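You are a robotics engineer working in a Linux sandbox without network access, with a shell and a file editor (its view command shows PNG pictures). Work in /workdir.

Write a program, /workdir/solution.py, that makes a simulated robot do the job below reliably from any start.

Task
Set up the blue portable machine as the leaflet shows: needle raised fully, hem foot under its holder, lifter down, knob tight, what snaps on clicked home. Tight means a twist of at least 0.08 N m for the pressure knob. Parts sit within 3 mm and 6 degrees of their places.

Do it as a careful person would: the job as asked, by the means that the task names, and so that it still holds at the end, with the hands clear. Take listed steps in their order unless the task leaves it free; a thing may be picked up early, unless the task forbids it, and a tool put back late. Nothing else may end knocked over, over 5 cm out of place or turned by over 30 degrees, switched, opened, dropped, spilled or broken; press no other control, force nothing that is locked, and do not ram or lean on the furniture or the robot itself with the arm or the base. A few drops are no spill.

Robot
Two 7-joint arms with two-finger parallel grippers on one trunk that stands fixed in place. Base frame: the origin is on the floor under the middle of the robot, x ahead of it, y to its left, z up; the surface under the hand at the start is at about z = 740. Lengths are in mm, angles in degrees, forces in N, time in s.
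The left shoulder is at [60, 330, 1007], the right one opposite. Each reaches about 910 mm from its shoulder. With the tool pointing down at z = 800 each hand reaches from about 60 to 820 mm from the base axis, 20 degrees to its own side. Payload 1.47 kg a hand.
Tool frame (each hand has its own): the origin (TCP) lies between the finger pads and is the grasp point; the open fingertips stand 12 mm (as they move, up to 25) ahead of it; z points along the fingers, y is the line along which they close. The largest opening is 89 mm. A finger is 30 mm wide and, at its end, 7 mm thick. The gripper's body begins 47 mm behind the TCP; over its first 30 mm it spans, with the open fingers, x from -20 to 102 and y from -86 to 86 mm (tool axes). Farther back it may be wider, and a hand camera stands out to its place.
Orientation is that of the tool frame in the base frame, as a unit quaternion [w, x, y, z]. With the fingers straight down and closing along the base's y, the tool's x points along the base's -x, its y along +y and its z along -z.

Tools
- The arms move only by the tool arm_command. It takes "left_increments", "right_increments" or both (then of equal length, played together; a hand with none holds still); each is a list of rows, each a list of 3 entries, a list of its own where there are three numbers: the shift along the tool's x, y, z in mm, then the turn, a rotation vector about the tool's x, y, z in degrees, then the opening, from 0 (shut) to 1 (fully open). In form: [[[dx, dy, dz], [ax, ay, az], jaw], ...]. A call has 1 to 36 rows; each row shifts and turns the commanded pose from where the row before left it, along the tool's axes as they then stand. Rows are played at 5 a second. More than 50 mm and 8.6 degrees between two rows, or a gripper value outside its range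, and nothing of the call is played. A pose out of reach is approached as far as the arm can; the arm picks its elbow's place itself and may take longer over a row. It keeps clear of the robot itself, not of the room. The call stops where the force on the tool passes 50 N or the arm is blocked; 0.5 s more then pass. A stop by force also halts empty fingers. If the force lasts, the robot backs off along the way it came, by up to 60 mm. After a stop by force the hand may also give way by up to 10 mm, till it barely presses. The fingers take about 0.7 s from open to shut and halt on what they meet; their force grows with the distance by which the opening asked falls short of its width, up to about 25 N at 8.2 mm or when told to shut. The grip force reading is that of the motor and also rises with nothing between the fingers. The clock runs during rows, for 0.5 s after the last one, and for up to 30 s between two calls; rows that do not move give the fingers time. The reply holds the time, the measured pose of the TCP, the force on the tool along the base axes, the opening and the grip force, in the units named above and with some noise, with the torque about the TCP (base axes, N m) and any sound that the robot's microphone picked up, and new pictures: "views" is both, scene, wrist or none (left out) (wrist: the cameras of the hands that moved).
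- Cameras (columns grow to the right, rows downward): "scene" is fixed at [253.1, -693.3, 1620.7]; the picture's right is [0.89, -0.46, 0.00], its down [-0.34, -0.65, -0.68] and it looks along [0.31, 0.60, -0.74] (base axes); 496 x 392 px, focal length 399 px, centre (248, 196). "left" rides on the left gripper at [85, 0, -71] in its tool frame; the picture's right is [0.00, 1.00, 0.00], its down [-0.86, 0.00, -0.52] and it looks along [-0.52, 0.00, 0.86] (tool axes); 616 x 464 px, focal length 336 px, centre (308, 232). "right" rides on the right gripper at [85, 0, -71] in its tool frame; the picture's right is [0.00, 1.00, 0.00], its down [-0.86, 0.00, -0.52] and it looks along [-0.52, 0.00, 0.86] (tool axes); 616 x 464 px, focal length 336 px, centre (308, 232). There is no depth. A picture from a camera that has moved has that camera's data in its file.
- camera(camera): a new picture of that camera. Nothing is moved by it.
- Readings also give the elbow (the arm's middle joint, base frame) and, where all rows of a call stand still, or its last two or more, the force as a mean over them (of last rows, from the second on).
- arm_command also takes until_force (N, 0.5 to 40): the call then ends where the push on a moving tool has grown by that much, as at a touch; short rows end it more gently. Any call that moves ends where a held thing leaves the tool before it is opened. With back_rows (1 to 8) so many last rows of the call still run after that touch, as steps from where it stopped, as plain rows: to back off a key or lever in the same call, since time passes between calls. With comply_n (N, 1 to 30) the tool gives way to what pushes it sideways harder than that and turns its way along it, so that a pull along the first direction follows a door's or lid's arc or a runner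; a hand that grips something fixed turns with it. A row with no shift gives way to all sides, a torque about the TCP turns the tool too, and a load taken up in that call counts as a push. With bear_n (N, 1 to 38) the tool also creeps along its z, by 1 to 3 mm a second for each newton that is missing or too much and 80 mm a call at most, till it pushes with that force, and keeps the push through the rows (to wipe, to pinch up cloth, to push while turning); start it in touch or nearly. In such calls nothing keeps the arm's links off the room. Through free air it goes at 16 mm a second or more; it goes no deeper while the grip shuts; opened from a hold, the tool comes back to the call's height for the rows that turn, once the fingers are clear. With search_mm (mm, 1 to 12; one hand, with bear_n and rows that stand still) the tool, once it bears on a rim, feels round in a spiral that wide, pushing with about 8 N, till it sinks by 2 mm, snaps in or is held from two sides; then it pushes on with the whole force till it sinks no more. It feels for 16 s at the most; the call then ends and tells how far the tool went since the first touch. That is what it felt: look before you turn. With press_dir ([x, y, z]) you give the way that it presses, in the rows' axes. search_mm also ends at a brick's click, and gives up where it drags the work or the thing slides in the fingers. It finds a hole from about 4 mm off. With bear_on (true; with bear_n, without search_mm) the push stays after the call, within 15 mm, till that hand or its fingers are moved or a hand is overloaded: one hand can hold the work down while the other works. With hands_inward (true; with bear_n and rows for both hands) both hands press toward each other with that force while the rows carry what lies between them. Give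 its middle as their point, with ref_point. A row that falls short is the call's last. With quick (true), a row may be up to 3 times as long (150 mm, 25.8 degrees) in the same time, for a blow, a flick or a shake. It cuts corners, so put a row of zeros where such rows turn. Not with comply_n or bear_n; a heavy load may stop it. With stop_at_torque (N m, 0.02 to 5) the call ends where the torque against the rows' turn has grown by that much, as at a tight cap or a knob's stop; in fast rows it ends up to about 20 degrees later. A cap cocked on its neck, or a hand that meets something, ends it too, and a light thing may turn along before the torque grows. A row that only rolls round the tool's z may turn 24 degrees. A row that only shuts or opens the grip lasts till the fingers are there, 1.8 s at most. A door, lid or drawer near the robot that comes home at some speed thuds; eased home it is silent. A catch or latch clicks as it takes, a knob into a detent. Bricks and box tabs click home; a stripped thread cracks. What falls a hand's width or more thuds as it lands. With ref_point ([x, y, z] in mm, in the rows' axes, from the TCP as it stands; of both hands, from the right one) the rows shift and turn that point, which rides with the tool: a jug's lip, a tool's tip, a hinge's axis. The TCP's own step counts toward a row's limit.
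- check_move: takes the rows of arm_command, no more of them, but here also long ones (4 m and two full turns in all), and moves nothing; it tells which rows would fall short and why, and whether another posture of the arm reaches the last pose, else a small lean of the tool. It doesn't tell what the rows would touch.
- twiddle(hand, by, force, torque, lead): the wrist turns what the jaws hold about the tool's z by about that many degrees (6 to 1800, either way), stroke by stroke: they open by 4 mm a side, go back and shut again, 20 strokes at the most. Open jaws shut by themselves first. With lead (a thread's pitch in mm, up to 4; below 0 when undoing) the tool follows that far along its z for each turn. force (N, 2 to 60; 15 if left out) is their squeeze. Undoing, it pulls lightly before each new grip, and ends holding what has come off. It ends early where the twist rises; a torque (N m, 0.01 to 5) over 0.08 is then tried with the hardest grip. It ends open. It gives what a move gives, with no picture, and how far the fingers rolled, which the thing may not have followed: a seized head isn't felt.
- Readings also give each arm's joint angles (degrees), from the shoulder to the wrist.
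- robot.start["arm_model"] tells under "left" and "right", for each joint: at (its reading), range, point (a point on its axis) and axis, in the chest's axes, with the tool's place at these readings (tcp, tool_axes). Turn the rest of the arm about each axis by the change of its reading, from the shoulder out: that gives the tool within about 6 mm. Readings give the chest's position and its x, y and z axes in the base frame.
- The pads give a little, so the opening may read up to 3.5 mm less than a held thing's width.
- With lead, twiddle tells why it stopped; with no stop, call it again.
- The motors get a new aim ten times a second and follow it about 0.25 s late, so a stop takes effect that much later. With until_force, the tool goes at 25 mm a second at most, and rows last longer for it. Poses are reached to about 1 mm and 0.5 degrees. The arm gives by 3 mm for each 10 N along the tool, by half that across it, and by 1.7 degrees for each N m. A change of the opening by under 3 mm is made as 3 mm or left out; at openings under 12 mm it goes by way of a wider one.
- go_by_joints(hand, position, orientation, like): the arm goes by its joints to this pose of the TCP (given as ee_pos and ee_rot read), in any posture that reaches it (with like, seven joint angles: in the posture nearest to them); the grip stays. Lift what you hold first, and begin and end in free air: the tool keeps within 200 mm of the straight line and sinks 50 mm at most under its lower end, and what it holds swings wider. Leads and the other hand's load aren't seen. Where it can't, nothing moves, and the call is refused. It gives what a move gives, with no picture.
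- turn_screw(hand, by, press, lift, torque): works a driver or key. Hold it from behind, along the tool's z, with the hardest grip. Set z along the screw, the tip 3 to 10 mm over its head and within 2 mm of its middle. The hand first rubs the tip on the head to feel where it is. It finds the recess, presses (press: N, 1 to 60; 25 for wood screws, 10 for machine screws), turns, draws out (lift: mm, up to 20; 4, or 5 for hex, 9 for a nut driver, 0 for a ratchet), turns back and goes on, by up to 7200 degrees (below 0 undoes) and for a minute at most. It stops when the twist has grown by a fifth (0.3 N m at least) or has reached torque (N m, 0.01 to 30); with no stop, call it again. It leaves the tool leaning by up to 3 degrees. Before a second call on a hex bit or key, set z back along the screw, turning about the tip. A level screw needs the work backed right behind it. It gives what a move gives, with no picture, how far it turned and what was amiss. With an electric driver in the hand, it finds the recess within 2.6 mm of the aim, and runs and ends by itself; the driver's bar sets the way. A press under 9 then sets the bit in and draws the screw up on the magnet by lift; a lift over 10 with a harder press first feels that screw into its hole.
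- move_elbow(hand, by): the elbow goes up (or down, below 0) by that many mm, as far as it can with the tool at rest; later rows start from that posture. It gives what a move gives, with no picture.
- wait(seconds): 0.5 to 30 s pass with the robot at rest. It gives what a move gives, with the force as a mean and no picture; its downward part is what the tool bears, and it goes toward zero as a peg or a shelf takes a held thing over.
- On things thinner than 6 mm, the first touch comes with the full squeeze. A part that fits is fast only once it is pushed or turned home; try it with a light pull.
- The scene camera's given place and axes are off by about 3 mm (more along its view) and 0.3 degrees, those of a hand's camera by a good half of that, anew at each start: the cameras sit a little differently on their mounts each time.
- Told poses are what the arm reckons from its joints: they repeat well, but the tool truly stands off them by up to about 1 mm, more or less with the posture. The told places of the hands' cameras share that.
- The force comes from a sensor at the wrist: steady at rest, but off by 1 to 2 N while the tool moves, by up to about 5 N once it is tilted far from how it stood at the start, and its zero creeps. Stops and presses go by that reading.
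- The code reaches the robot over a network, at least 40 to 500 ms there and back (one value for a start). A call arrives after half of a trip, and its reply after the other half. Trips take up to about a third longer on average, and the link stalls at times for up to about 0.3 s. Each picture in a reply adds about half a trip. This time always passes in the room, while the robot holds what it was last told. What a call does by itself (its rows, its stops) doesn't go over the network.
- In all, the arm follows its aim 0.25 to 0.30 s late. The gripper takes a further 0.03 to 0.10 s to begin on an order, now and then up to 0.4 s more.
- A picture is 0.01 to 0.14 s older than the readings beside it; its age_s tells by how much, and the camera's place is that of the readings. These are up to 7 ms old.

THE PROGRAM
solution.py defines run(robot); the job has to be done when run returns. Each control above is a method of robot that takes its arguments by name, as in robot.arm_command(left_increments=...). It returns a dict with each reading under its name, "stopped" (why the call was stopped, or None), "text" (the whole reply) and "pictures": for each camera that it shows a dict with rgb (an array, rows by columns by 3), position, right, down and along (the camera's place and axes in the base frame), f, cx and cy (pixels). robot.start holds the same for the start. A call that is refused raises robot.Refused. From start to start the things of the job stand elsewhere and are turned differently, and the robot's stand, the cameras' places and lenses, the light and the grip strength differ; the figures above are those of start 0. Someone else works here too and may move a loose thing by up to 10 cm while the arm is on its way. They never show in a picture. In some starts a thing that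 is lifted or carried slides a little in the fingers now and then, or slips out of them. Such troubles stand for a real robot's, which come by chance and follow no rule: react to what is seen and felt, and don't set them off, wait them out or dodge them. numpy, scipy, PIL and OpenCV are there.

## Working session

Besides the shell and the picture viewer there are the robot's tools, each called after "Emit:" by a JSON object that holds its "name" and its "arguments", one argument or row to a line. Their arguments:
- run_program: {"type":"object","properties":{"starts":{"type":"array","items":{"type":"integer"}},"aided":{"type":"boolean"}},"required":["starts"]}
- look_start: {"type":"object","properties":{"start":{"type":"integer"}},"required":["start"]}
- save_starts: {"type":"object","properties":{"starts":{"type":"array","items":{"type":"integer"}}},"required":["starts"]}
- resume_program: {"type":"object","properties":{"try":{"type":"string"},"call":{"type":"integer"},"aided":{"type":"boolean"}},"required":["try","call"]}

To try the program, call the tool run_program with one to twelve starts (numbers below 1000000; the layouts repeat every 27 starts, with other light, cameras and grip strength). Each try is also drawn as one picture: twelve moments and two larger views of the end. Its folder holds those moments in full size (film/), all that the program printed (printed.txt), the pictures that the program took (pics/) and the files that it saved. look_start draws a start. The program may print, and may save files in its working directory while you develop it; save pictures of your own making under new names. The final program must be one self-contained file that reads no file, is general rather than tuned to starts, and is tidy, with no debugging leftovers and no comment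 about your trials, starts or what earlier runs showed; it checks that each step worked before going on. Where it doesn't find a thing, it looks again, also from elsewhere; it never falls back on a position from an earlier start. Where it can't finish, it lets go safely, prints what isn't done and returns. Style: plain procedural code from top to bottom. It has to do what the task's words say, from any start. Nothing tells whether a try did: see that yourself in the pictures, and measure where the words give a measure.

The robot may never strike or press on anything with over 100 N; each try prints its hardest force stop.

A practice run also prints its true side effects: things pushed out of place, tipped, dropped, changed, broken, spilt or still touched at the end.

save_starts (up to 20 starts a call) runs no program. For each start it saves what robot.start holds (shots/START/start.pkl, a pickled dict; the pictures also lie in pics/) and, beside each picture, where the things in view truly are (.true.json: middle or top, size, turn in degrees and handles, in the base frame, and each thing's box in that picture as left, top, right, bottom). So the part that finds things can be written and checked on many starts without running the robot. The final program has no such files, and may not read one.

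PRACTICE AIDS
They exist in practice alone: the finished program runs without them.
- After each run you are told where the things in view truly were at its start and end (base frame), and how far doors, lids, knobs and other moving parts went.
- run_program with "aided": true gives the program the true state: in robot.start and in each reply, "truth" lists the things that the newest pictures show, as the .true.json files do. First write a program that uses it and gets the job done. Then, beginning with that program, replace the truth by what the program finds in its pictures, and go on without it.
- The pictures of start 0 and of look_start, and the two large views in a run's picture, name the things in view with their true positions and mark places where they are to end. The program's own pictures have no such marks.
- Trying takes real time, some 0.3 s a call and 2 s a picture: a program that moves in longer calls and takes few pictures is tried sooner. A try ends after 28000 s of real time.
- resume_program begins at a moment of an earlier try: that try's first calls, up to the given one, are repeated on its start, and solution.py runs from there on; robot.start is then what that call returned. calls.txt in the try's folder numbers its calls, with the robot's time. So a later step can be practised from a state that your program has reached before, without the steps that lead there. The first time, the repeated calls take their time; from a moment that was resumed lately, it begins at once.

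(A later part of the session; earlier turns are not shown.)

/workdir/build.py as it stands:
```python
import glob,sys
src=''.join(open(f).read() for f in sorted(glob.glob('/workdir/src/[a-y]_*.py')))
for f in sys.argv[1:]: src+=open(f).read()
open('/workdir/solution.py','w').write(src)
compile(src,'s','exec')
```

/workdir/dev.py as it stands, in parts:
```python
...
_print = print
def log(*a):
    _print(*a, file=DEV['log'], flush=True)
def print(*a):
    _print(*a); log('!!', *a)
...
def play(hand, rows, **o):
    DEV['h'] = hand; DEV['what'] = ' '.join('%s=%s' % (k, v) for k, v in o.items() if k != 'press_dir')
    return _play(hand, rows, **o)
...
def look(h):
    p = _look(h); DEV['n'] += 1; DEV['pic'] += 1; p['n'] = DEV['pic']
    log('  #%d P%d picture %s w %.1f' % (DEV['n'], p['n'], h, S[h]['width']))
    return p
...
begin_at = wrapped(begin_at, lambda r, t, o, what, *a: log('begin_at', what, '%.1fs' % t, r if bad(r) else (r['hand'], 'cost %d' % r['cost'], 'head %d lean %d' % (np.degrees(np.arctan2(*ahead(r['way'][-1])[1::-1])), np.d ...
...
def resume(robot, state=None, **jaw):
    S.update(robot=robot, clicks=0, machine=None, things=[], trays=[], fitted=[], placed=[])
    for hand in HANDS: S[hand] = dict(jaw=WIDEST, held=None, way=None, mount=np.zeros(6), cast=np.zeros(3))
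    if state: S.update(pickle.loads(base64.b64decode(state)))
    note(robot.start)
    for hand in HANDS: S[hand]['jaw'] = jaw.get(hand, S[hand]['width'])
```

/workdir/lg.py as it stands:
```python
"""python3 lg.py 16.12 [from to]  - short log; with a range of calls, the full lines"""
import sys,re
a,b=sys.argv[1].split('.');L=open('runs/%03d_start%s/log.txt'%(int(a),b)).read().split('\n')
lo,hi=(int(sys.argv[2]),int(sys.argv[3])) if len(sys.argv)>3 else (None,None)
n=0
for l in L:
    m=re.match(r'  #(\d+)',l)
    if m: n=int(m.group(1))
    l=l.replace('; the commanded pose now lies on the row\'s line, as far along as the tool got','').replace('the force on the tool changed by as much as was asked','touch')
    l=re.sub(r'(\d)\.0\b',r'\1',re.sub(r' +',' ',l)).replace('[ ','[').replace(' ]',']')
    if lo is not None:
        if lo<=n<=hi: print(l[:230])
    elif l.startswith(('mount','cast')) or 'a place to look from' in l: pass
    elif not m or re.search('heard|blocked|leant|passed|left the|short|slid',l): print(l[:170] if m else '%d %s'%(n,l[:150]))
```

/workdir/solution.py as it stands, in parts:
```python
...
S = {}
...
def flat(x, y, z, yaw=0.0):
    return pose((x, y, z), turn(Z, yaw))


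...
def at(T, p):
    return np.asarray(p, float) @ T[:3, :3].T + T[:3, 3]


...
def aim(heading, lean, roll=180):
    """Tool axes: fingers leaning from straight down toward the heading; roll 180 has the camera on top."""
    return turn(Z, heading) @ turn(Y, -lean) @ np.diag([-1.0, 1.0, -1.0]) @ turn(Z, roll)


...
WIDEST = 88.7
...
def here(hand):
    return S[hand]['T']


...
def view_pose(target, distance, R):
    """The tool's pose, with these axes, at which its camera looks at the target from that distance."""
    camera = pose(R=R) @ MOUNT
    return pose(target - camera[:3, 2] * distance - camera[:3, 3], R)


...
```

Emit:
{"name": "run_program", "arguments": {
  "starts": [6,12,7,15,2,13]
}}

```text
start 6: the program ran to its end; ended at 292 s after 208 calls; force stops 0; side effects: none; picture: runs/023_start6/film.png
truly, at the start (base frame, mm): bobbin case middle [564.0, 325.0, 750.0], turned -82.0 degrees; wound bobbin middle [564.0, 255.0, 750.0], turned -82.0 degrees; bed extension middle [426.0, -125.0, 765.0], turned 164.0 degrees; rolled hem foot middle [489.0, 316.0, 758.0], turned -82.0 degrees; spool felt middle [442.0, -397.0, 754.0], turned -70.0 degrees; cotton reel middle [559.0, -353.0, 765.0], turned -70.0 degrees; spool felt middle [465.0, -458.0, 754.0], turned -70.0 degrees; cotton reel middle [582.0, -414.0, 765.0], turned -70.0 degrees; hook cover middle [421.0, 35.0, 746.0], turned 2.0 degrees; unwound bobbin middle [504.0, 246.0, 750.0], turned -82.0 degrees; pressure knob middle [618.0, 245.0, 752.0], turned -82.0 degrees; spool post middle [616.0, -332.0, 784.0], turned -70.0 degrees; spool cap middle [500.0, -375.0, 751.0], turned -70.0 degrees; spool post middle [633.0, -379.0, 784.0], turned -70.0 degrees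; spool cap middle [523.0, -436.0, 751.0], turned -70.0 degrees; foot lifter middle [611.0, -27.0, 890.0], turned to 0.1 degrees (shut 0.0, open 50.0)
truly, at the end (base frame, mm): bed extension middle [625.0, 124.0, 777.0], turned -89.0 degrees; spool felt middle [442.0, -397.0, 754.0], turned -70.0 degrees; cotton reel middle [559.0, -353.0, 765.0], turned -70.0 degrees; spool felt middle [465.0, -458.0, 754.0], turned -70.0 degrees; cotton reel middle [582.0, -414.0, 765.0], turned -70.0 degrees; hook cover middle [593.0, 35.0, 804.0], turned -90.0 degrees; unwound bobbin middle [504.0, 246.0, 750.0], turned -82.0 degrees; pressure knob middle [618.0, 245.0, 752.0], turned -82.0 degrees; spool post middle [616.0, -332.0, 784.0], turned -70.0 degrees; spool cap middle [500.0, -375.0, 751.0], turned -70.0 degrees; spool post middle [633.0, -379.0, 784.0], turned -70.0 degrees; spool cap middle [523.0, -436.0, 751.0], turned -70.0 degrees; balance wheel middle [648.0, -239.0, 926.0], turned to -0.0 degrees (shut 0.0, open 200.0); foot lifter middle [611.0, -27.0, 890.0], turned to 0.3 degrees (shut 0.0, open 50.0); spool parts tray middle [542.0, -408.0, 748.0], turned -70.0 degrees; hook parts tray middle [579.0, 292.0, 748.0], turned -82.0 degrees
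truly, parts that move: foot lifter turns from 0 (shut) to 50 (open) degrees: 0.1 at the start, 0.1 to 0.3 on the way, 0.3 at the end; balance wheel turns from 0 (shut) to 200 (open) degrees: -0 at the start, -0 to -0 on the way, -0 at the end; needle rod slides from -1 (shut) to 21 (open) mm: -0 at the start, -0 to -0 on the way, -0 at the end; foot holder slides from 0 (shut) to 9 (open) mm: 0 at the start, 0 to 0.1 on the way, 0.1 at the end
Trying again: the wound bobbin is not quite in its place
Not done: wound bobbin the wound bobbin is not quite in its place
Trying again: no arm reaches the side of the extension
Not done: bed extension no arm reaches the side of the extension

start 12: the program ran to its end; ended at 169 s after 127 calls; force stops 0; side effects: none; picture: runs/023_start12/film.png
truly, at the start (base frame, mm): bobbin case middle [600.0, 289.0, 750.0], turned -88.0 degrees; wound bobbin middle [592.0, 218.0, 750.0], turned -88.0 degrees; bed extension middle [445.0, -29.0, 765.0], turned 114.0 degrees; rolled hem foot middle [524.0, 287.0, 758.0], turned -88.0 degrees; spool felt middle [600.0, -366.0, 754.0], turned -92.0 degrees; cotton reel middle [725.0, -371.0, 765.0], turned -92.0 degrees; spool felt middle [597.0, -431.0, 754.0], turned -92.0 degrees; cotton reel middle [722.0, -436.0, 765.0], turned -92.0 degrees; hook cover middle [423.0, 200.0, 746.0], turned -123.0 degrees; unwound bobbin middle [532.0, 216.0, 750.0], turned -88.0 degrees; pressure knob middle [645.0, 203.0, 752.0], turned -88.0 degrees; spool post middle [785.0, -373.0, 784.0], turned -92.0 degrees; spool cap middle [662.0, -368.0, 751.0], turned -92.0 degrees; spool post middle [783.0, -423.0, 784.0], turned -92.0 degrees; spool cap middle [659.0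, -433.0, 751.0], turned -92.0 degrees; foot lifter middle [611.0, -27.0, 890.0], turned to 0.1 degrees (shut 0.0, open 50.0)
truly, at the end (base frame, mm): bobbin case middle [600.0, 289.0, 750.0], turned -88.0 degrees; wound bobbin middle [592.0, 218.0, 750.0], turned -88.0 degrees; bed extension middle [625.0, 124.0, 777.0], turned -90.0 degrees; rolled hem foot middle [524.0, 287.0, 758.0], turned -88.0 degrees; spool felt middle [600.0, -366.0, 754.0], turned -92.0 degrees; cotton reel middle [725.0, -371.0, 765.0], turned -92.0 degrees; spool felt middle [597.0, -431.0, 754.0], turned -92.0 degrees; cotton reel middle [722.0, -436.0, 765.0], turned -92.0 degrees; hook cover middle [593.0, 35.0, 804.0], turned -90.0 degrees; unwound bobbin middle [532.0, 216.0, 750.0], turned -88.0 degrees; pressure knob middle [645.0, 203.0, 752.0], turned -88.0 degrees; spool post middle [785.0, -373.0, 784.0], turned -92.0 degrees; spool cap middle [662.0, -368.0, 751.0], turned -92.0 degrees; spool post middle [783.0, -423.0, 784.0], turned -92.0 degrees; spool cap middle [659.0, -433.0, 751.0], turned -92.0 degrees; balance wheel middle [648.0, -239.0, 926.0], turned to -0.0 degrees (shut 0.0, open 200.0)
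truly, parts that move: foot lifter turns from 0 (shut) to 50 (open) degrees: 0.1 at the start, 0.1 to 0.2 on the way, 0.2 at the end; balance wheel turns from 0 (shut) to 200 (open) degrees: -0 at the start, -0 to -0 on the way, -0 at the end; needle rod slides from -1 (shut) to 21 (open) mm: -0 at the start, -0 to -0 on the way, -0 at the end
Trying again: no arm reaches the side of the extension
Not done: bed extension no arm reaches the side of the extension

start 7: the program ran to its end; ended at 183 s after 128 calls; force stops 0; side effects: portable foot is still touched; picture: runs/023_start7/film.png
truly, at the start (base frame, mm): bobbin case middle [533.0, 311.0, 750.0], turned -109.0 degrees; wound bobbin middle [501.0, 248.0, 750.0], turned -109.0 degrees; bed extension middle [390.0, -143.0, 765.0], turned -151.0 degrees; rolled hem foot middle [462.0, 336.0, 758.0], turned -109.0 degrees; spool felt middle [555.0, -400.0, 754.0], turned -70.0 degrees; cotton reel middle [673.0, -358.0, 765.0], turned -70.0 degrees; spool felt middle [577.0, -462.0, 754.0], turned -70.0 degrees; cotton reel middle [694.0, -419.0, 765.0], turned -70.0 degrees; hook cover middle [437.0, 117.0, 746.0], turned -99.0 degrees; unwound bobbin middle [444.0, 267.0, 750.0], turned -109.0 degrees; pressure knob middle [545.0, 215.0, 752.0], turned -109.0 degrees; spool post middle [729.0, -338.0, 784.0], turned -70.0 degrees; spool cap middle [613.0, -379.0, 751.0], turned -70.0 degrees; spool post middle [746.0, -385.0, 784.0], turned -70.0 degrees; spool cap middle [635.0, -441.0, 751.0], turned -70.0 degrees; foot lifter middle [611.0, -27.0, 890.0], turned to 0.1 degrees (shut 0.0, open 50.0)
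truly, at the end (base frame, mm): bed extension middle [390.0, -143.0, 765.0], turned -151.0 degrees; rolled hem foot middle [438.0, 315.0, 1102.0], turned -90.0 degrees; spool felt middle [555.0, -400.0, 754.0], turned -70.0 degrees; cotton reel middle [673.0, -358.0, 765.0], turned -70.0 degrees; spool felt middle [577.0, -462.0, 754.0], turned -70.0 degrees; cotton reel middle [694.0, -419.0, 765.0], turned -70.0 degrees; hook cover middle [437.0, 117.0, 746.0], turned -99.0 degrees; pressure knob middle [545.0, 215.0, 752.0], turned -109.0 degrees; spool post middle [729.0, -338.0, 784.0], turned -70.0 degrees; spool cap middle [613.0, -379.0, 751.0], turned -70.0 degrees; spool post middle [746.0, -385.0, 784.0], turned -70.0 degrees; spool cap middle [635.0, -441.0, 751.0], turned -70.0 degrees; balance wheel middle [647.0, -239.0, 926.0], turned to 100.1 degrees (shut 0.0, open 200.0); hook parts tray middle [531.0, 275.0, 748.0], turned -109.0 degrees; foot lifter middle [611.0, -27.0, 889.0], turned to 0.8 degrees (shut 0.0, open 50.0); portable machine middle [626.0, -46.0, 866.0], turned -90.0 degrees
truly, parts that move: foot lifter turns from 0 (shut) to 50 (open) degrees: 0.1 at the start, 0.1 to 0.8 on the way, 0.8 at the end; balance wheel turns from 0 (shut) to 200 (open) degrees: -0 at the start, -0 to 106.6 on the way, 100.1 at the end; foot holder slides from 0 (shut) to 9 (open) mm: 0.1 at the start, 0.1 to 0.1 on the way, 0.1 at the end
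Trying again: the foot meets something on its way under the holder
Not done: hem foot the foot meets something on its way under the holder

start 15: the program ran to its end; ended at 196 s after 128 calls; force stops 0; side effects: portable foot is still touched; picture: runs/023_start15/film.png
truly, at the start (base frame, mm): bobbin case middle [512.0, 460.0, 750.0], turned -79.0 degrees; wound bobbin middle [515.0, 389.0, 750.0], turned -79.0 degrees; bed extension middle [443.0, 189.0, 765.0], turned 142.0 degrees; rolled hem foot middle [438.0, 447.0, 758.0], turned -79.0 degrees; spool felt middle [477.0, -171.0, 754.0], turned -82.0 degrees; cotton reel middle [601.0, -155.0, 765.0], turned -82.0 degrees; spool felt middle [485.0, -236.0, 754.0], turned -82.0 degrees; cotton reel middle [609.0, -219.0, 765.0], turned -82.0 degrees; hook cover middle [637.0, 476.0, 757.0], turned -161.0 degrees; unwound bobbin middle [456.0, 378.0, 750.0], turned -79.0 degrees; pressure knob middle [570.0, 382.0, 752.0], turned -79.0 degrees; spool post middle [660.0, -147.0, 784.0], turned -82.0 degrees; spool cap middle [538.0, -163.0, 751.0], turned -82.0 degrees; spool post middle [667.0, -196.0, 784.0], turned -82.0 degrees; spool cap middle [547.0, -228.0, 751.0], turned -82.0 degrees; balance wheel middle [648.0, -89.0, 926.0], turned to -0.0 degrees (shut 0.0, open 200.0)
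truly, at the end (base frame, mm): bobbin case middle [512.0, 460.0, 750.0], turned -79.0 degrees; wound bobbin middle [515.0, 389.0, 750.0], turned -79.0 degrees; bed extension middle [443.0, 189.0, 765.0], turned 142.0 degrees; rolled hem foot middle [439.0, 314.0, 1104.0], turned -90.0 degrees; spool felt middle [477.0, -171.0, 754.0], turned -82.0 degrees; cotton reel middle [601.0, -155.0, 765.0], turned -82.0 degrees; spool felt middle [485.0, -236.0, 754.0], turned -82.0 degrees; cotton reel middle [609.0, -219.0, 765.0], turned -82.0 degrees; hook cover middle [637.0, 476.0, 757.0], turned -161.0 degrees; unwound bobbin middle [456.0, 378.0, 750.0], turned -79.0 degrees; pressure knob middle [570.0, 382.0, 752.0], turned -79.0 degrees; spool post middle [660.0, -147.0, 784.0], turned -82.0 degrees; spool cap middle [538.0, -163.0, 751.0], turned -82.0 degrees; spool post middle [667.0, -196.0, 784.0], turned -82.0 degrees; spool cap middle [547.0, -228.0, 751.0], turned -82.0 degrees; foot lifter middle [610.0, 124.0, 890.0], turned to 0.0 degrees (shut 0.0, open 50.0)
truly, parts that move: balance wheel turns from 0 (shut) to 200 (open) degrees: -0 at the start, -0 to 107.3 on the way, 103.3 at the end; foot lifter turns from 0 (shut) to 50 (open) degrees: 0.1 at the start, 0 to 0.9 on the way, 0 at the end; foot holder slides from 0 (shut) to 9 (open) mm: 0.1 at the start, 0 to 0.2 on the way, 0 at the end
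Trying again: the foot meets something on its way under the holder
Not done: hem foot the foot meets something on its way under the holder

start 2: the program ran to its end; ended at 376 s after 200 calls; force stops 0; side effects: none; picture: runs/023_start2/film.png
truly, at the start (base frame, mm): bobbin case middle [539.0, 267.0, 750.0], turned -56.0 degrees; wound bobbin middle [569.0, 203.0, 750.0], turned -56.0 degrees; bed extension middle [396.0, -153.0, 765.0], turned 109.0 degrees; rolled hem foot middle [475.0, 225.0, 758.0], turned -56.0 degrees; spool felt middle [529.0, -337.0, 754.0], turned -94.0 degrees; cotton reel middle [654.0, -346.0, 765.0], turned -94.0 degrees; spool felt middle [525.0, -402.0, 754.0], turned -94.0 degrees; cotton reel middle [649.0, -411.0, 765.0], turned -94.0 degrees; hook cover middle [421.0, 286.0, 752.0], turned 68.0 degrees; unwound bobbin middle [520.0, 169.0, 750.0], turned -56.0 degrees; pressure knob middle [622.0, 218.0, 752.0], turned -56.0 degrees; spool post middle [714.0, -350.0, 784.0], turned -94.0 degrees; spool cap middle [591.0, -341.0, 751.0], turned -94.0 degrees; spool post middle [710.0, -400.0, 784.0], turned -94.0 degrees; spool cap middle [587.0, -406.0, 751.0], turned -94.0 degrees; foot lifter middle [611.0, -77.0, 890.0], turned to 0.1 degrees (shut 0.0, open 50.0)
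truly, at the end (base frame, mm): bobbin case middle [539.0, 267.0, 750.0], turned -56.0 degrees; wound bobbin middle [569.0, 203.0, 750.0], turned -56.0 degrees; bed extension middle [396.0, -153.0, 765.0], turned 109.0 degrees; rolled hem foot middle [475.0, 225.0, 758.0], turned -56.0 degrees; spool felt middle [529.0, -337.0, 754.0], turned -94.0 degrees; cotton reel middle [654.0, -346.0, 765.0], turned -94.0 degrees; spool felt middle [525.0, -402.0, 754.0], turned -94.0 degrees; cotton reel middle [649.0, -411.0, 765.0], turned -94.0 degrees; hook cover middle [421.0, 286.0, 752.0], turned 68.0 degrees; unwound bobbin middle [643.0, -235.0, 986.0], turned -97.0 degrees; pressure knob middle [649.0, -11.0, 988.0], turned -72.0 degrees; spool post middle [714.0, -350.0, 784.0], turned -94.0 degrees; spool cap middle [591.0, -341.0, 751.0], turned -94.0 degrees; spool post middle [710.0, -400.0, 784.0], turned -94.0 degrees; spool cap middle [587.0, -406.0, 751.0], turned -94.0 degrees; balance wheel middle [648.0, -289.0, 926.0], turned to -0.0 degrees (shut 0.0, open 200.0)
truly, parts that move: foot lifter turns from 0 (shut) to 50 (open) degrees: 0.1 at the start, 0.1 to 0.3 on the way, 0.3 at the end; balance wheel turns from 0 (shut) to 200 (open) degrees: -0 at the start, -0 to -0 on the way, -0 at the end

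start 13: the program ran to its end; ended at 343 s after 210 calls; force stops 0; side effects: none; picture: runs/023_start13/film.png
truly, at the start (base frame, mm): bobbin case middle [666.0, 360.0, 750.0], turned -93.0 degrees; wound bobbin middle [653.0, 290.0, 750.0], turned -93.0 degrees; bed extension middle [472.0, 3.0, 765.0], turned -73.0 degrees; rolled hem foot middle [591.0, 365.0, 758.0], turned -93.0 degrees; spool felt middle [542.0, -288.0, 754.0], turned -77.0 degrees; cotton reel middle [664.0, -260.0, 765.0], turned -77.0 degrees; spool felt middle [557.0, -352.0, 754.0], turned -77.0 degrees; cotton reel middle [678.0, -323.0, 765.0], turned -77.0 degrees; hook cover middle [544.0, 273.0, 756.0], turned 84.0 degrees; unwound bobbin middle [593.0, 294.0, 750.0], turned -93.0 degrees; pressure knob middle [704.0, 271.0, 752.0], turned -93.0 degrees; spool post middle [722.0, -246.0, 784.0], turned -77.0 degrees; spool cap middle [602.0, -274.0, 751.0], turned -77.0 degrees; spool post middle [733.0, -295.0, 784.0], turned -77.0 degrees; spool cap middle [617.0, -338.0, 751.0], turned -77.0 degrees; balance wheel middle [698.0, -190.0, 926.0], turned to -0.0 degrees (shut 0.0, open 200.0)
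truly, at the end (base frame, mm): bobbin case middle [666.0, 360.0, 750.0], turned -93.0 degrees; wound bobbin middle [653.0, 290.0, 750.0], turned -93.0 degrees; bed extension middle [472.0, 3.0, 765.0], turned -73.0 degrees; rolled hem foot middle [591.0, 365.0, 758.0], turned -93.0 degrees; spool felt middle [542.0, -288.0, 754.0], turned -77.0 degrees; cotton reel middle [700.0, -33.0, 1018.0], turned -58.0 degrees; cotton reel middle [678.0, -324.0, 765.0], turned -77.0 degrees; hook cover middle [544.0, 273.0, 756.0], turned 84.0 degrees; unwound bobbin middle [593.0, 294.0, 750.0], turned -93.0 degrees; pressure knob middle [704.0, 271.0, 752.0], turned -93.0 degrees; spool post middle [722.0, -247.0, 784.0], turned -77.0 degrees; spool cap middle [602.0, -274.0, 751.0], turned -77.0 degrees; spool cap middle [699.0, -33.0, 1047.0], turned -37.0 degrees; balance wheel middle [698.0, -189.0, 926.0], turned to -0.0 degrees (shut 0.0, open 200.0); spool parts tray middle [640.0, -312.0, 748.0], turned -77.0 degrees; foot lifter middle [661.0, 23.0, 890.0], turned to 0.3 degrees (shut 0.0, open 50.0)
truly, parts that move: balance wheel turns from 0 (shut) to 200 (open) degrees: -0 at the start, -0 to -0 on the way, -0 at the end; foot lifter turns from 0 (shut) to 50 (open) degrees: 0.1 at the start, 0.1 to 0.3 on the way, 0.3 at the end
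```

```bash
cd /workdir; python3 lg.py 23.6; echo; python3 lg.py 23.12 | tail -32
```

```text
11 machine [592.81, 36, 740, -0.1]
11 notice 5.3s bobbin(563,254,743|0 1.00 ) reel(559,-350,745|0 0.91 red) case(564,326,741|0 0.83) cap(500,-371,745|0 0.78) extension(426,-124,740|-105 0.
15 notice 3.7s bobbin(504,244,744|0 0.99 ) bobbin(562,252,744|0 0.99 red) extension(425,-125,739|-105 0.96) cover(420,33,741|92 0.88)
18 notice 3.7s bobbin(504,245,744|0 0.98 ) bobbin(563,253,746|0 0.92 red) case(563,323,748|0 0.90) cover(420,33,739|92 0.70) foot(489,314,758|7 0.68) kno
18 ===== fit bobbin case call 18 t 35 cpu 13
19 begin_at the bobbin case 0.4s ('left', 'cost 61', 'head -30 lean 51', [-33, 27, -2, 148, -69, -52, 6])
22 notice 0.9s bobbin(563,253,744|0 1.00 red) bobbin(504,244,743|0 0.99 ) case(564,323,742|0 0.93) knob(617,243,744|0 0.67)
22 locate case [564. 323.5 744. 0. 0. 0.] 0.93 
25 locate case [564.3 323.4 744. 0. 0. 0.] 0.83 
38 begin_at the place of the bobbin case 0.2s ('left', 'cost 65', 'head 0 lean 52', [58, 31, -4, 124, 76, -40, -30])
40 held moved [-0.3 0.1 -0.9 -0. -0. 0.] 0.85
40 marks [-0.5 -2.6 -0. 0.1] 0.83 M [592.3 33.4 740.] -0.04
43 held moved [-0.1 -0. -0.1 0. -0. 0.] 0.89
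46  height 9.2
47  height -0.7
47  height -0.7
50 begin_at the place of the bobbin case 0.1s ('left', 'cost 55', 'head 0 lean 52', [59, 31, -4, 124, 77, -40, -31])
52 inspect [0.7 -0.7 -0.5 0.2 -0. -0.] 0.88
52 fitted bobbin case [0.7 -0.7 -0.5 0.2 -0. -0.] clicks 0
52 ===== fit wound bobbin call 52 t 83 cpu 15
54 begin_at the wound bobbin 0.4s ('left', 'cost 52', 'head 21 lean 52', [49, 30, -5, 148, 66, -48, -1])
57 notice 0.9s bobbin(563,252,744|0 1.00 red) bobbin(504,244,743|0 0.97 ) knob(617,243,743|0 0.67)
57 locate bobbin [563.6 252.9 744. 0. -0. -0.] 1.00 
60 locate bobbin [563.8 252.9 744. -0. -0. 0.] 1.00 
70 begin_at the place of the wound bobbin 0.1s ('left', 'cost 52', 'head 0 lean 52', [59, 32, -4, 124, 77, -40, -30])
72 held moved [0.5 0.2 -0.2 -0. 0. 0.] 1.00
72 marks [-0.1 0.2 0.2 0.] 0.83 M [592.2 33.6 740.2] -0.03
75 held moved [0. -0. 0.3 0. -0. -0.] 1.00
79  height 12.6
80  height 3.4
80  height 3.4
83 begin_at the place of the wound bobbin 0.1s ('left', 'cost 51', 'head 0 lean 52', [59, 32, -4, 124, 77, -40, -30])
85 inspect [-1.8 -1.4 3.7 0. 0.2 0.] 1.00
85 NOT FITTED wound bobbin [-1.8 -1.4 3.7 0. 0.2 0.] clicks 0
85 !! Trying again: the wound bobbin is not quite in its place
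85 begin_at the place of the wound bobbin 0.1s ('left', 'cost 51', 'head 0 lean 52', [59, 32, -4, 124, 77, -40, -31])
87 inspect [-1.8 -1.4 3.7 0.1 0.2 0.] 1.00
87 NOT FITTED wound bobbin [-1.8 -1.4 3.7 0.1 0.2 0.] clicks 0
87 !! Not done: wound bobbin the wound bobbin is not quite in its place
87 ===== fit hook cover call 87 t 124 cpu 17
91 begin_at the hook cover 0.2s ('left', 'cost 427', 'head 92 lean 25', [47, 29, 3, 98, -17, 75, 150])
94 notice 1.3s cover(420,33,739|92 0.86)
94 locate cover [420.5 33.6 740. 0. 0. 92.2] 1.00 
97 locate cover [420.4 33.6 740. 0. 0. 92.2] 0.91 
110 held moved [0.4 -0.1 -0.4 0.1 -0. 0.1] 0.80
110  OTHER POSTURE [38, -17, 3, 133, -21, 47, 54] [43, 1, -2, 128, -29, 44, 82] [34, 1, 7, 128, -29, 44, 82]
112 begin_at a bare place on the table 0.5s ('left', 'cost 38', 'head 40 lean 24', [47, 18, -6, 124, -37, 40, 110])
114 held moved [0.3 0. -0. 0. 0.1 0.1] 0.91
120 begin_at the hook cover 0.1s ('left', 'cost 32', 'head 40 lean 51', [67, 22, -3, 122, -55, 66, 142])
123 notice 1.3s cover(461,73,740|39 0.90)
123 locate cover [461.8 73.8 740. 0. -0. 40.] 1.00 
126 locate cover [461.9 73.8 740. -0. -0. 40.] 0.88 
138  refused [28, -23, -4, 139, 25, 21, -6] [49, -3, -5, 139, 55, -11, -19] it found no way there; nothing moved
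143 begin_at the place of the hook cover 0.6s ('left', 'cost 25', 'head 0 lean 52', [64, 33, -6, 120, 84, -40, -34])
145 held moved [1.7 0.1 0.9 0.2 -0. -0.3] 0.88
145 marks [-0.1 -0.3 0.2 0.] 0.85 M [592.1 33.3 740.2] 0.01
148 held moved [0.1 0. 0.2 0.1 0. 0.1] 0.96
152  height 6.6
153  height 1.4
153  height 1.4
156 begin_at the place of the hook cover 0.1s ('left', 'cost 13', 'head 0 lean 52', [65, 33, -7, 120, 83, -40, -33])
158 inspect [0.8 -0.1 2. -0.2 -1.7 -0.2] 0.94
 #162 t230 l [580.5 33. 828.4] F [-2.4 0.8 2.8] tz 0.01 w 0 until_force=28 heard: snap | stopped in row 14 (left hand): touch
164 pressed 28
164 begin_at the place of the hook cover 0.1s ('left', 'cost 13', 'head 0 lean 52', [65, 33, -7, 120, 84, -40, -34])
166 inspect [0.6 0.2 0.9 0.3 1.1 0.1] 0.97
166 fitted hook cover [0.6 0.2 0.9 0.3 1.1 0.1] clicks 1
166 ===== fit bed extension call 166 t 234 cpu 23
170 begin_at the bed extension 0.2s ('right', 'cost 97', 'head -105 lean 40', [47, 33, -2, 84, -18, 98, 153])
173 notice 1.1s extension(426,-125,740|-105 0.96)
173 locate extension [426.6 -125.2 740. -0. -0. -105.5] 0.92 
176 locate extension [426.5 -125.3 740. -0. -0. -105.5] 0.79 
186  refused [54, 18, 18, 108, -50, 26, 91] [54, 13, 33, 111, -68, -1, 61] it found no way there; nothing moved
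187 begin_at the place of the bed extension 0.4s ('right', 'cost 75', 'head 0 lean 39', [46, 30, 5, 103, -62, 36, 98])
189 held moved [-0.3 0.2 -0.7 0. 0.2 -0.2] 0.85
189 marks [0.1 1.7 0.1 0.6] 0.93 M [592.8 34.7 740.1] 0.56
192 held moved [0. 0. -0. 0.1 0.1 0.1] 0.83
196  height 10.6
197  height -0.3
197  height -0.3
200 begin_at the place of the bed extension 0.1s ('right', 'cost 70', 'head 0 lean 39', [46, 30, 3, 103, -62, 34, 98])
202 inspect [-0.1 17.2 0.3 0.1 -1.8 0.3] 0.54
202 begin_at the side of the extension 0.0s no arm reaches the side of the extension
202 !! Trying again: no arm reaches the side of the extension
202 begin_at the place of the bed extension 0.1s ('right', 'cost 70', 'head 0 lean 39', [46, 30, 3, 103, -62, 35, 98])
204 inspect [0.2 17.3 -0. 0.2 -1.1 0.3] 0.55
204 begin_at the side of the extension 0.0s no arm reaches the side of the extension
204 !! Not done: bed extension no arm reaches the side of the extension
206 

55 pressed 28
55 begin_at the place of the hook cover 0.1s ('right', 'cost 20', 'head 0 lean 51', [33, 18, 11, 125, -100, 36, 130])
57 inspect [0.1 -0.1 0.9 0.3 0.8 0.1] 0.96
57 fitted hook cover [0.1 -0.1 0.9 0.3 0.8 0.1] clicks 1
57 ===== fit bed extension call 57 t 81 cpu 13
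60 begin_at the bed extension 0.3s ('left', 'cost 418', 'head 23 lean 25', [67, 9, -11, 119, -30, 52, 98])
63 notice 1.0s extension(445,-28,740|-156 0.95)
63 locate extension [445.9 -28.5 740. -0. -0. -156.2] 0.91 
66 locate extension [445.9 -28.2 740. 0. 0. -156.3] 0.88 
78 held moved [0.3 -0. -0.2 0. -0.1 0.1] 0.82
82 begin_at a bare place on the table 0.4s ('left', 'cost 78', 'head -160 lean 25', [38, 40, 7, 83, 19, 70, -125])
84 held moved [-0. -0.2 -0.3 0.1 0.2 -0.2] 0.86
89 begin_at the bed extension 0.2s ('left', 'cost 120', 'head 19 lean 40', [64, 24, 9, 102, -49, 66, 118])
92 notice 0.9s extension(434,-125,741|19 0.96)
92 locate extension [435. -125. 740. 0. -0. 19.9] 0.90 
95 locate extension [435.2 -124.6 740. 0. -0. 19.9] 0.92 
105 begin_at the place of the bed extension 0.2s ('left', 'cost 111', 'head 0 lean 40', [-38, 14, 64, 136, -96, 26, 106])
107 held moved [-0.8 0.2 -0.6 0. -0.1 0.1] 0.84
107 marks [-0.5 0.6 -0.2 0.2] 0.96 M [593.3 35.1 739.8] 0.34
110 held moved [-0.1 0.2 0.2 0. 0.1 -0.3] 0.81
114  height 10.5
115  height -0.1
115  height -0.1
118 begin_at the place of the bed extension 0.1s ('left', 'cost 105', 'head 0 lean 40', [-36, 14, 61, 136, -95, 25, 106])
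120 inspect [-1.2 17.3 1.1 0.1 -1.1 -0.2] 0.51
120 begin_at the side of the extension 0.0s no arm reaches the side of the extension
120 !! Trying again: no arm reaches the side of the extension
120 begin_at the place of the bed extension 0.1s ('left', 'cost 105', 'head 0 lean 40', [-36, 14, 61, 135, -94, 25, 106])
122 inspect [-1.1 17.4 1. 0.1 -1.1 -0.1] 0.51
122 begin_at the side of the extension 0.0s no arm reaches the side of the extension
122 !! Not done: bed extension no arm reaches the side of the extension
123 
```

```bash
cd /workdir; python3 lg.py 23.7 | sed -n '/hem foot/,$p'; echo;  python3 lg.py 23.15 | sed -n '/hem foot/,$p'
```

```text
48 ===== fit hem foot call 48 t 72 cpu 10
50 begin_at the hem foot 0.4s ('left', 'cost 440', 'head 161 lean 44', [29, 54, -36, 72, 12, 104, 155])
53 notice 2.1s bobbin(444,267,743|0 1.00 ) foot(461,336,758|-18 0.90) case(532,310,743|0 0.75)
53 locate foot [461. 336.4 756. 0. 0. -18.6] 0.82 
56 locate foot [461.2 336.1 756. -0. -0. -18.3] 0.89 
68 held moved [-0. 0.4 -0.5 0. 0. -0.5] 0.80
71  OTHER POSTURE [45, -6, -0, 140, 1, 66, -16] [35, 0, -1, 139, 18, 64, -59] [41, 0, -8, 139, 18, 64, -59]
74 begin_at a bare place on the table 0.3s ('left', 'cost 34', 'head -119 lean 45', [15, 12, -4, 137, 51, 61, -146])
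76 held moved [0.1 0.2 -0.1 -0. 0. 0.1] 0.78
84 begin_at the hem foot 0.3s ('left', 'cost 128', 'head 59 lean 68', [82, 41, -10, 108, -38, 88, 154])
87 notice 2.0s bobbin(501,247,744|0 0.99 red) foot(370,110,748|60 0.71)
87 locate foot [373.6 115.5 740. -0. 0. 60.4] 0.63 
90 locate foot [373.5 116. 740. -0. 0. 60.9] 0.72 
103  OTHER POSTURE [21, -19, 0, 140, 17, 14, 1] [37, 4, 2, 142, 39, -25, -4] [31, 5, 8, 142, 39, -26, -6]
106 begin_at the place of the hem foot 0.3s ('left', 'cost 67', 'head 0 lean 67', [51, 42, 1, 123, 58, -59, -14])
108 held moved [-0.1 1.1 -0. -0. 0. -0.5] 0.75
108 marks [0.1 -0.8 0.2 -0.1] 1.00 M [593. 34.5 740.2] -0.14
111 held moved [0.1 -0. -0.3 -0. 0.1 -0.2] 0.69
111 marks [0.4 0. -0. -0.1] 0.85 M [593.4 34.6 740.] -0.21
115 !! Trying again: the foot meets something on its way under the holder
115 begin_at the place of the hem foot 0.1s ('left', 'cost 59', 'head 0 lean 68', [51, 43, 0, 122, 58, -60, -14])
117 held moved [-0. 0. 0.1 -0. -0. 0.2] 0.75
117 marks [-0.1 -0. 0.3 0.] 0.99 M [593.3 34.5 740.3] -0.17
120 held moved [0.1 0. -0.2 -0. 0.1 0.1] 0.69
120 marks [0.1 0.3 0. -0.] 0.84 M [593.4 34.8 740.] -0.21
124 !! Not done: hem foot the foot meets something on its way under the holder
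128 

48 ===== fit hem foot call 48 t 81 cpu 11
53 begin_at the hem foot 0.5s ('left', 'cost 450', 'head 10 lean 25', [-39, -5, 8, 146, -149, -18, 132])
56 notice 2.2s bobbin(515,389,744|0 0.99 red) bobbin(456,378,744|0 0.97 ) case(513,460,742|0 0.92) foot(437,446,757|10 0.81)
56 locate foot [437.7 446.8 756. -0. 0. 11.] 0.92 
59 locate foot [437.7 446.8 756. -0. 0. 10.9] 0.77 
73 held moved [-0.3 1.4 -0.3 -0. -0.1 -0.7] 0.60
75  OTHER POSTURE [52, -10, -12, 145, -26, 46, 99] [70, 3, -21, 143, -32, 47, 134] [54, 2, -6, 144, -32, 48, 135]
76 begin_at a bare place on the table 0.3s ('left', 'cost 21', 'head 60 lean 25', [54, 2, -6, 144, -32, 48, 135])
78 held moved [-0.2 0.2 -0.2 -0. -0. -0.6] 0.83
84 begin_at the hem foot 0.2s ('left', 'cost 140', 'head 59 lean 68', [88, 41, -12, 108, -34, 89, 154])
87 notice 1.8s foot(337,98,750|59 0.57)
87 locate foot [341.3 105.5 740. -0. 0. 60.6] 0.69 
90 locate foot [341.6 105.6 740. -0. 0. 60.7] 0.66 
106 begin_at the place of the hem foot 0.2s ('left', 'cost 109', 'head 0 lean 67', [32, 35, -2, 146, 30, -67, 2])
108 held moved [-0.1 1.2 -0.1 -0. 0. 0.1] 0.76
108 marks [2. -0.2 0.2 -0.3] 0.96 M [593.2 185.2 740.2] -0.03
111 held moved [0.2 -0.2 -0. 0. 0. -0.6] 0.53
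111 marks [-0. -0. 0.1 -0.] 0.87 M [593.2 185.2 740.1] -0.06
115 !! Trying again: the foot meets something on its way under the holder
115 begin_at the place of the hem foot 0.1s ('left', 'cost 102', 'head 0 lean 67', [32, 34, -2, 146, 30, -66, 1])
117 held moved [-0. 0.2 -0.1 -0. 0. 0.4] 0.78
117 marks [0.5 0.1 0.1 -0.1] 0.94 M [593.7 185.4 740.1] -0.15
120 held moved [-0.1 -0.1 0.1 -0. -0. -0.4] 0.65
120 marks [0.2 0.1 -0. 0.] 0.88 M [593.9 185.4 740.] -0.14
124 !! Not done: hem foot the foot meets something on its way under the holder
128 
```

```bash
cd /workdir; python3 lg.py 23.6 76 85; python3 lg.py 23.7 108 124; ls runs/023_start6/ | head -50; cat > tmp/m.py <<'EOF'
import sys,cv2,numpy as np,glob
sys.path.insert(0,'/workdir')
from geo import tile
fs=[]
for a in sys.argv[2:]:
    r,pat=a.split(':'); x,y=r.split('.')
    for p in pat.split(','):
        fs+=sorted(glob.glob('/workdir/runs/%03d_start%s/dbg_%s*.jpg'%(int(x),y,p)))
ims=[cv2.imread(f) for f in fs]
n=int(sys.argv[1]); 
while len(ims)%n: ims.append(np.zeros_like(ims[0]))
cv2.imwrite('/workdir/tmp/o.png',np.vstack([np.hstack(ims[i:i+n]) for i in range(0,len(ims),n)]))
print(len(fs))
EOF
python3 tmp/m.py 3 23.6:010,013,014,015
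```

```text
 #76 t113 l [580.1 33.6 827.9] F [-0.7 -0.1 -0.6] tz 0.00 w 19.6 
 #77 t114 l [580.9 32.9 829.] F [-0.8 0.3 -0.6] tz -0.00 w 19.6 
 #78 t115 l [580.3 33.4 827.8] F [-0.4 0. -0.7] tz -0.01 w 19.6 
 #79 t116 l [580. 33.8 828.6] F [-0.5 0.2 -0.7] tz -0.00 w 19.6 
 height 12.6
 #80 t118 l [579.6 33.4 819.4] F [-0.7 0.1 -0.5] tz -0.01 w 19.6 until_force=6 
 height 3.4
 height 3.4
 #81 t119 l [579.6 33.6 819.5] F [-0.8 0.2 -0.5] tz -0.00 w 27.6 
 #82 t120 l [579.8 33.7 844.5] F [-0.5 0.3 -0.7] tz -0.01 w 27.6 
 #83 t122 l [532.3 33.7 852.5] F [-0.5 -0.1 -0.8] tz -0.01 w 27.6 
begin_at the place of the wound bobbin 0.1s ('left', 'cost 51', 'head 0 lean 52', [59, 32, -4, 124, 77, -40, -30])
 #84 t123 l [532.6 33.6 852.2] F [-0.4 0. -0.5] tz -0.01 w 27.6 
 #85 P14 picture left w 27.6
inspect [-1.8 -1.4 3.7 0. 0.2 0.] 1.00
NOT FITTED wound bobbin [-1.8 -1.4 3.7 0. 0.2 0.] clicks 0
!! Trying again: the wound bobbin is not quite in its place
begin_at the place of the wound bobbin 0.1s ('left', 'cost 51', 'head 0 lean 52', [59, 32, -4, 124, 77, -40, -31])
 #108 P16 picture left w 10.8
held moved [-0.1 1.1 -0. -0. 0. -0.5] 0.75
marks [0.1 -0.8 0.2 -0.1] 1.00 M [593. 34.5 740.2] -0.14
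 #109 t157 l [593.5 34.2 833.2] F [-2.2 1.1 0.8] tz -0.01 w 10.8 
 #110 t158 l [593.4 33.8 833.2] F [-2.3 1.4 0.8] tz -0.01 w 10.8 
 #111 P17 picture left w 10.8
held moved [0.1 -0. -0.3 -0. 0.1 -0.2] 0.69
marks [0.4 0. -0. -0.1] 0.85 M [593.4 34.6 740.] -0.21
 #112 t159 l [596.4 34.2 830.1] F [-1.6 1.4 0.9] tz 0.00 w 10.8 
 #113 t162 l [620.8 33.2 830.2] F [-3. 1.4 1.4] tz -0.01 w 10.8 until_force=5 stopped in row 10 (left hand): touch
 #114 t163 l [595.6 33.8 831.9] F [-2.2 1.5 0.6] tz -0.01 w 10.8 until_force=10 
 #115 t166 l [565.5 33.5 851.9] F [-2.1 0.7 0.5] tz 0.00 w 10.8 until_force=10 
!! Trying again: the foot meets something on its way under the holder
begin_at the place of the hem foot 0.1s ('left', 'cost 59', 'head 0 lean 68', [51, 43, 0, 122, 58, -60, -14])
 #116 t167 l [565.6 33.4 851.7] F [-2.1 1.2 0.7] tz 0.00 w 10.8 
 #117 P18 picture left w 10.8
held moved [-0. 0. 0.1 -0. -0. 0.2] 0.75
marks [-0.1 -0. 0.3 0.] 0.99 M [593.3 34.5 740.3] -0.17
 #118 t168 l [593.7 34. 833.6] F [-2.3 1. 0.9] tz -0.00 w 10.8 
 #119 t169 l [593.9 34.2 833.6] F [-2.3 0.8 0.6] tz -0.01 w 10.8 
 #120 P19 picture left w 10.8
held moved [0.1 0. -0.2 -0. 0.1 0.1] 0.69
marks [0.1 0.3 0. -0.] 0.84 M [593.4 34.8 740.] -0.21
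 #121 t170 l [595.3 33.7 830.2] F [-2.2 1.1 0.8] tz -0.01 w 10.8 
 #122 t173 l [620.3 34.1 829.1] F [-3.1 1. 0.8] tz -0.01 w 10.8 until_force=5 stopped in row 11 (left hand): touch
 #123 t174 l [596.8 33.9 832.8] F [-1.9 1. 0.8] tz -0.00 w 10.8 until_force=10 
 #124 t176 l [564.9 33.8 851.7] F [-2. 1.2 0.6] tz -0.00 w 10.8 until_force=10 
!! Not done: hem foot the foot meets something on its way under the holder
calls.txt
dbg_005_loc.jpg
dbg_006_loc.jpg
dbg_007_held.jpg
dbg_007_marks.jpg
dbg_008_held.jpg
dbg_009_insp.jpg
dbg_010_loc.jpg
dbg_011_loc.jpg
dbg_012_held.jpg
dbg_012_marks.jpg
dbg_013_held.jpg
dbg_014_insp.jpg
dbg_015_insp.jpg
dbg_016_loc.jpg
dbg_017_loc.jpg
dbg_018_held.jpg
dbg_019_held.jpg
dbg_020_loc.jpg
dbg_021_loc.jpg
dbg_022_held.jpg
dbg_022_marks.jpg
dbg_023_held.jpg
dbg_024_insp.jpg
dbg_025_insp.jpg
dbg_026_loc.jpg
dbg_027_loc.jpg
dbg_028_held.jpg
dbg_028_marks.jpg
dbg_029_held.jpg
dbg_030_insp.jpg
dbg_031_insp.jpg
film
film.png
log.txt
pics
printed.txt
solution.py
state_0018.pkl
state_0052.pkl
state_0087.pkl
state_0166.pkl
4
```

```bash
cd /workdir; python3 tmp/m.py 4 23.6:009,012_marks,013,014,018 23.7:016,017; 
```

```text
9
```

View /workdir/tmp/o.png

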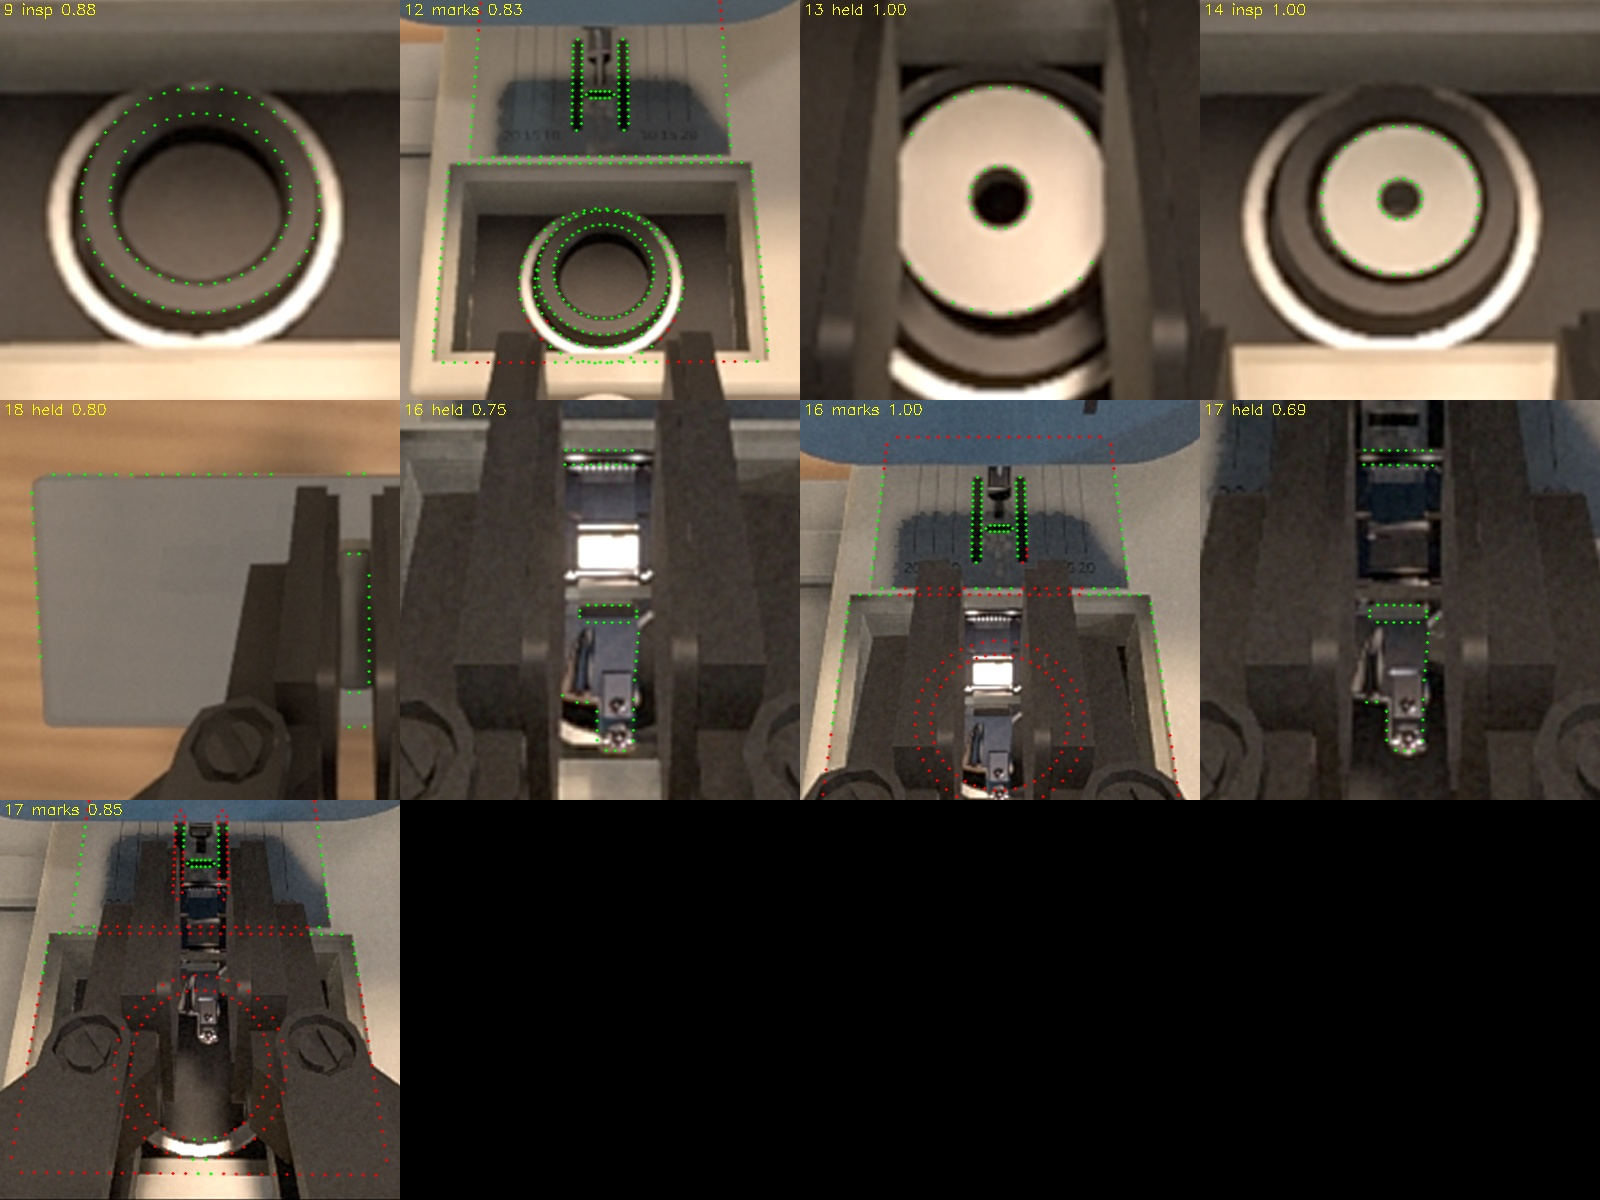

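```bash
cd /workdir; cat > rs.py <<'EOF'
"""python3 rs.py 23.7 48 body.py : builds solution.py with STATE from that run's state file"""
import sys,base64,subprocess
a,b=sys.argv[1].split('.')
st=base64.b64encode(open('/workdir/runs/%03d_start%s/state_%04d.pkl'%(int(a),b,int(sys.argv[2])),'rb').read()).decode()
open('/workdir/tmp/st.py','w').write('\nSTATE = %r\n'%st)
subprocess.run(['python3','build.py','dev.py','tmp/st.py',*sys.argv[3:]],cwd='/workdir',check=True)
EOF
cat > x8.py <<'EOF'
def run(robot):
    resume(robot, STATE, left=0)
    S['machine'] = flat(593.4, 34.6, 740, -0.21)
    S['left']['rest'] = S['left']['joints']
    target = at(S['machine'], (44, 0, 90))
    for heads, leans, d in (((45, 40, 35, 30), (100, 95, 90, 85), 230), ((60, 55, 50), (100, 95, 90, 85), 200)):
        try:
            plan = begin_at([dict(hand='right', way=[view_pose(target, d + more, aim(h, l, roll))], width=WIDEST, cost=more + abs(h - heads[0]) + abs(l - leans[0])) for h in heads for l in leans for more in (0, 30, 60) for roll in (180,)], 'view')
            look('right')
        except Trouble as e: print(e)
    T = here('left')
    for k in range(8):
        play('left', [np.r_[(X * 1.0) @ T[:3, :3], 0, 0, 0]] + [np.zeros(6)] * 3)
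        log(S['left']['torque'].tolist())
        if abs(S['left']['force'][0]) > 9: break
    look('right'); look('left')
    _print('\n' * 2000)
EOF
python3 rs.py 23.7 48 x8.py; head -c 600 runs/023_start7/calls.txt; sed -n 110,116p runs/023_start7/calls.txt | cut -c1-200
```

```text
1 1.0 s go_by_joints
2 4.6 s go_by_joints
3 5.4 s arm_command
4 6.2 s arm_command
5 6.3 s camera
6 10.1 s go_by_joints
7 10.9 s arm_command
8 11.7 s arm_command
9 11.8 s camera
10 14.5 s go_by_joints
11 16.1 s arm_command
12 16.2 s camera
13 23.6 s go_by_joints
14 25.1 s go_by_joints
15 25.9 s arm_command
16 26.0 s camera
17 31.1 s go_by_joints
18 33.7 s go_by_joints
19 34.7 s arm_command
20 35.5 s arm_command
21 35.5 s camera
22 37.6 s arm_command
23 38.5 s arm_command
24 38.5 s camera
25 39.6 s arm_command
26 41.5 s arm_command
27 44.7 s arm_command
28 46.9 s arm_command
29 47.7 s arm_comman110 157.7 s arm_command
111 157.8 s camera
112 158.7 s arm_command
113 161.5 s arm_command
114 163.3 s arm_command
115 165.5 s arm_command
116 166.7 s arm_command
```

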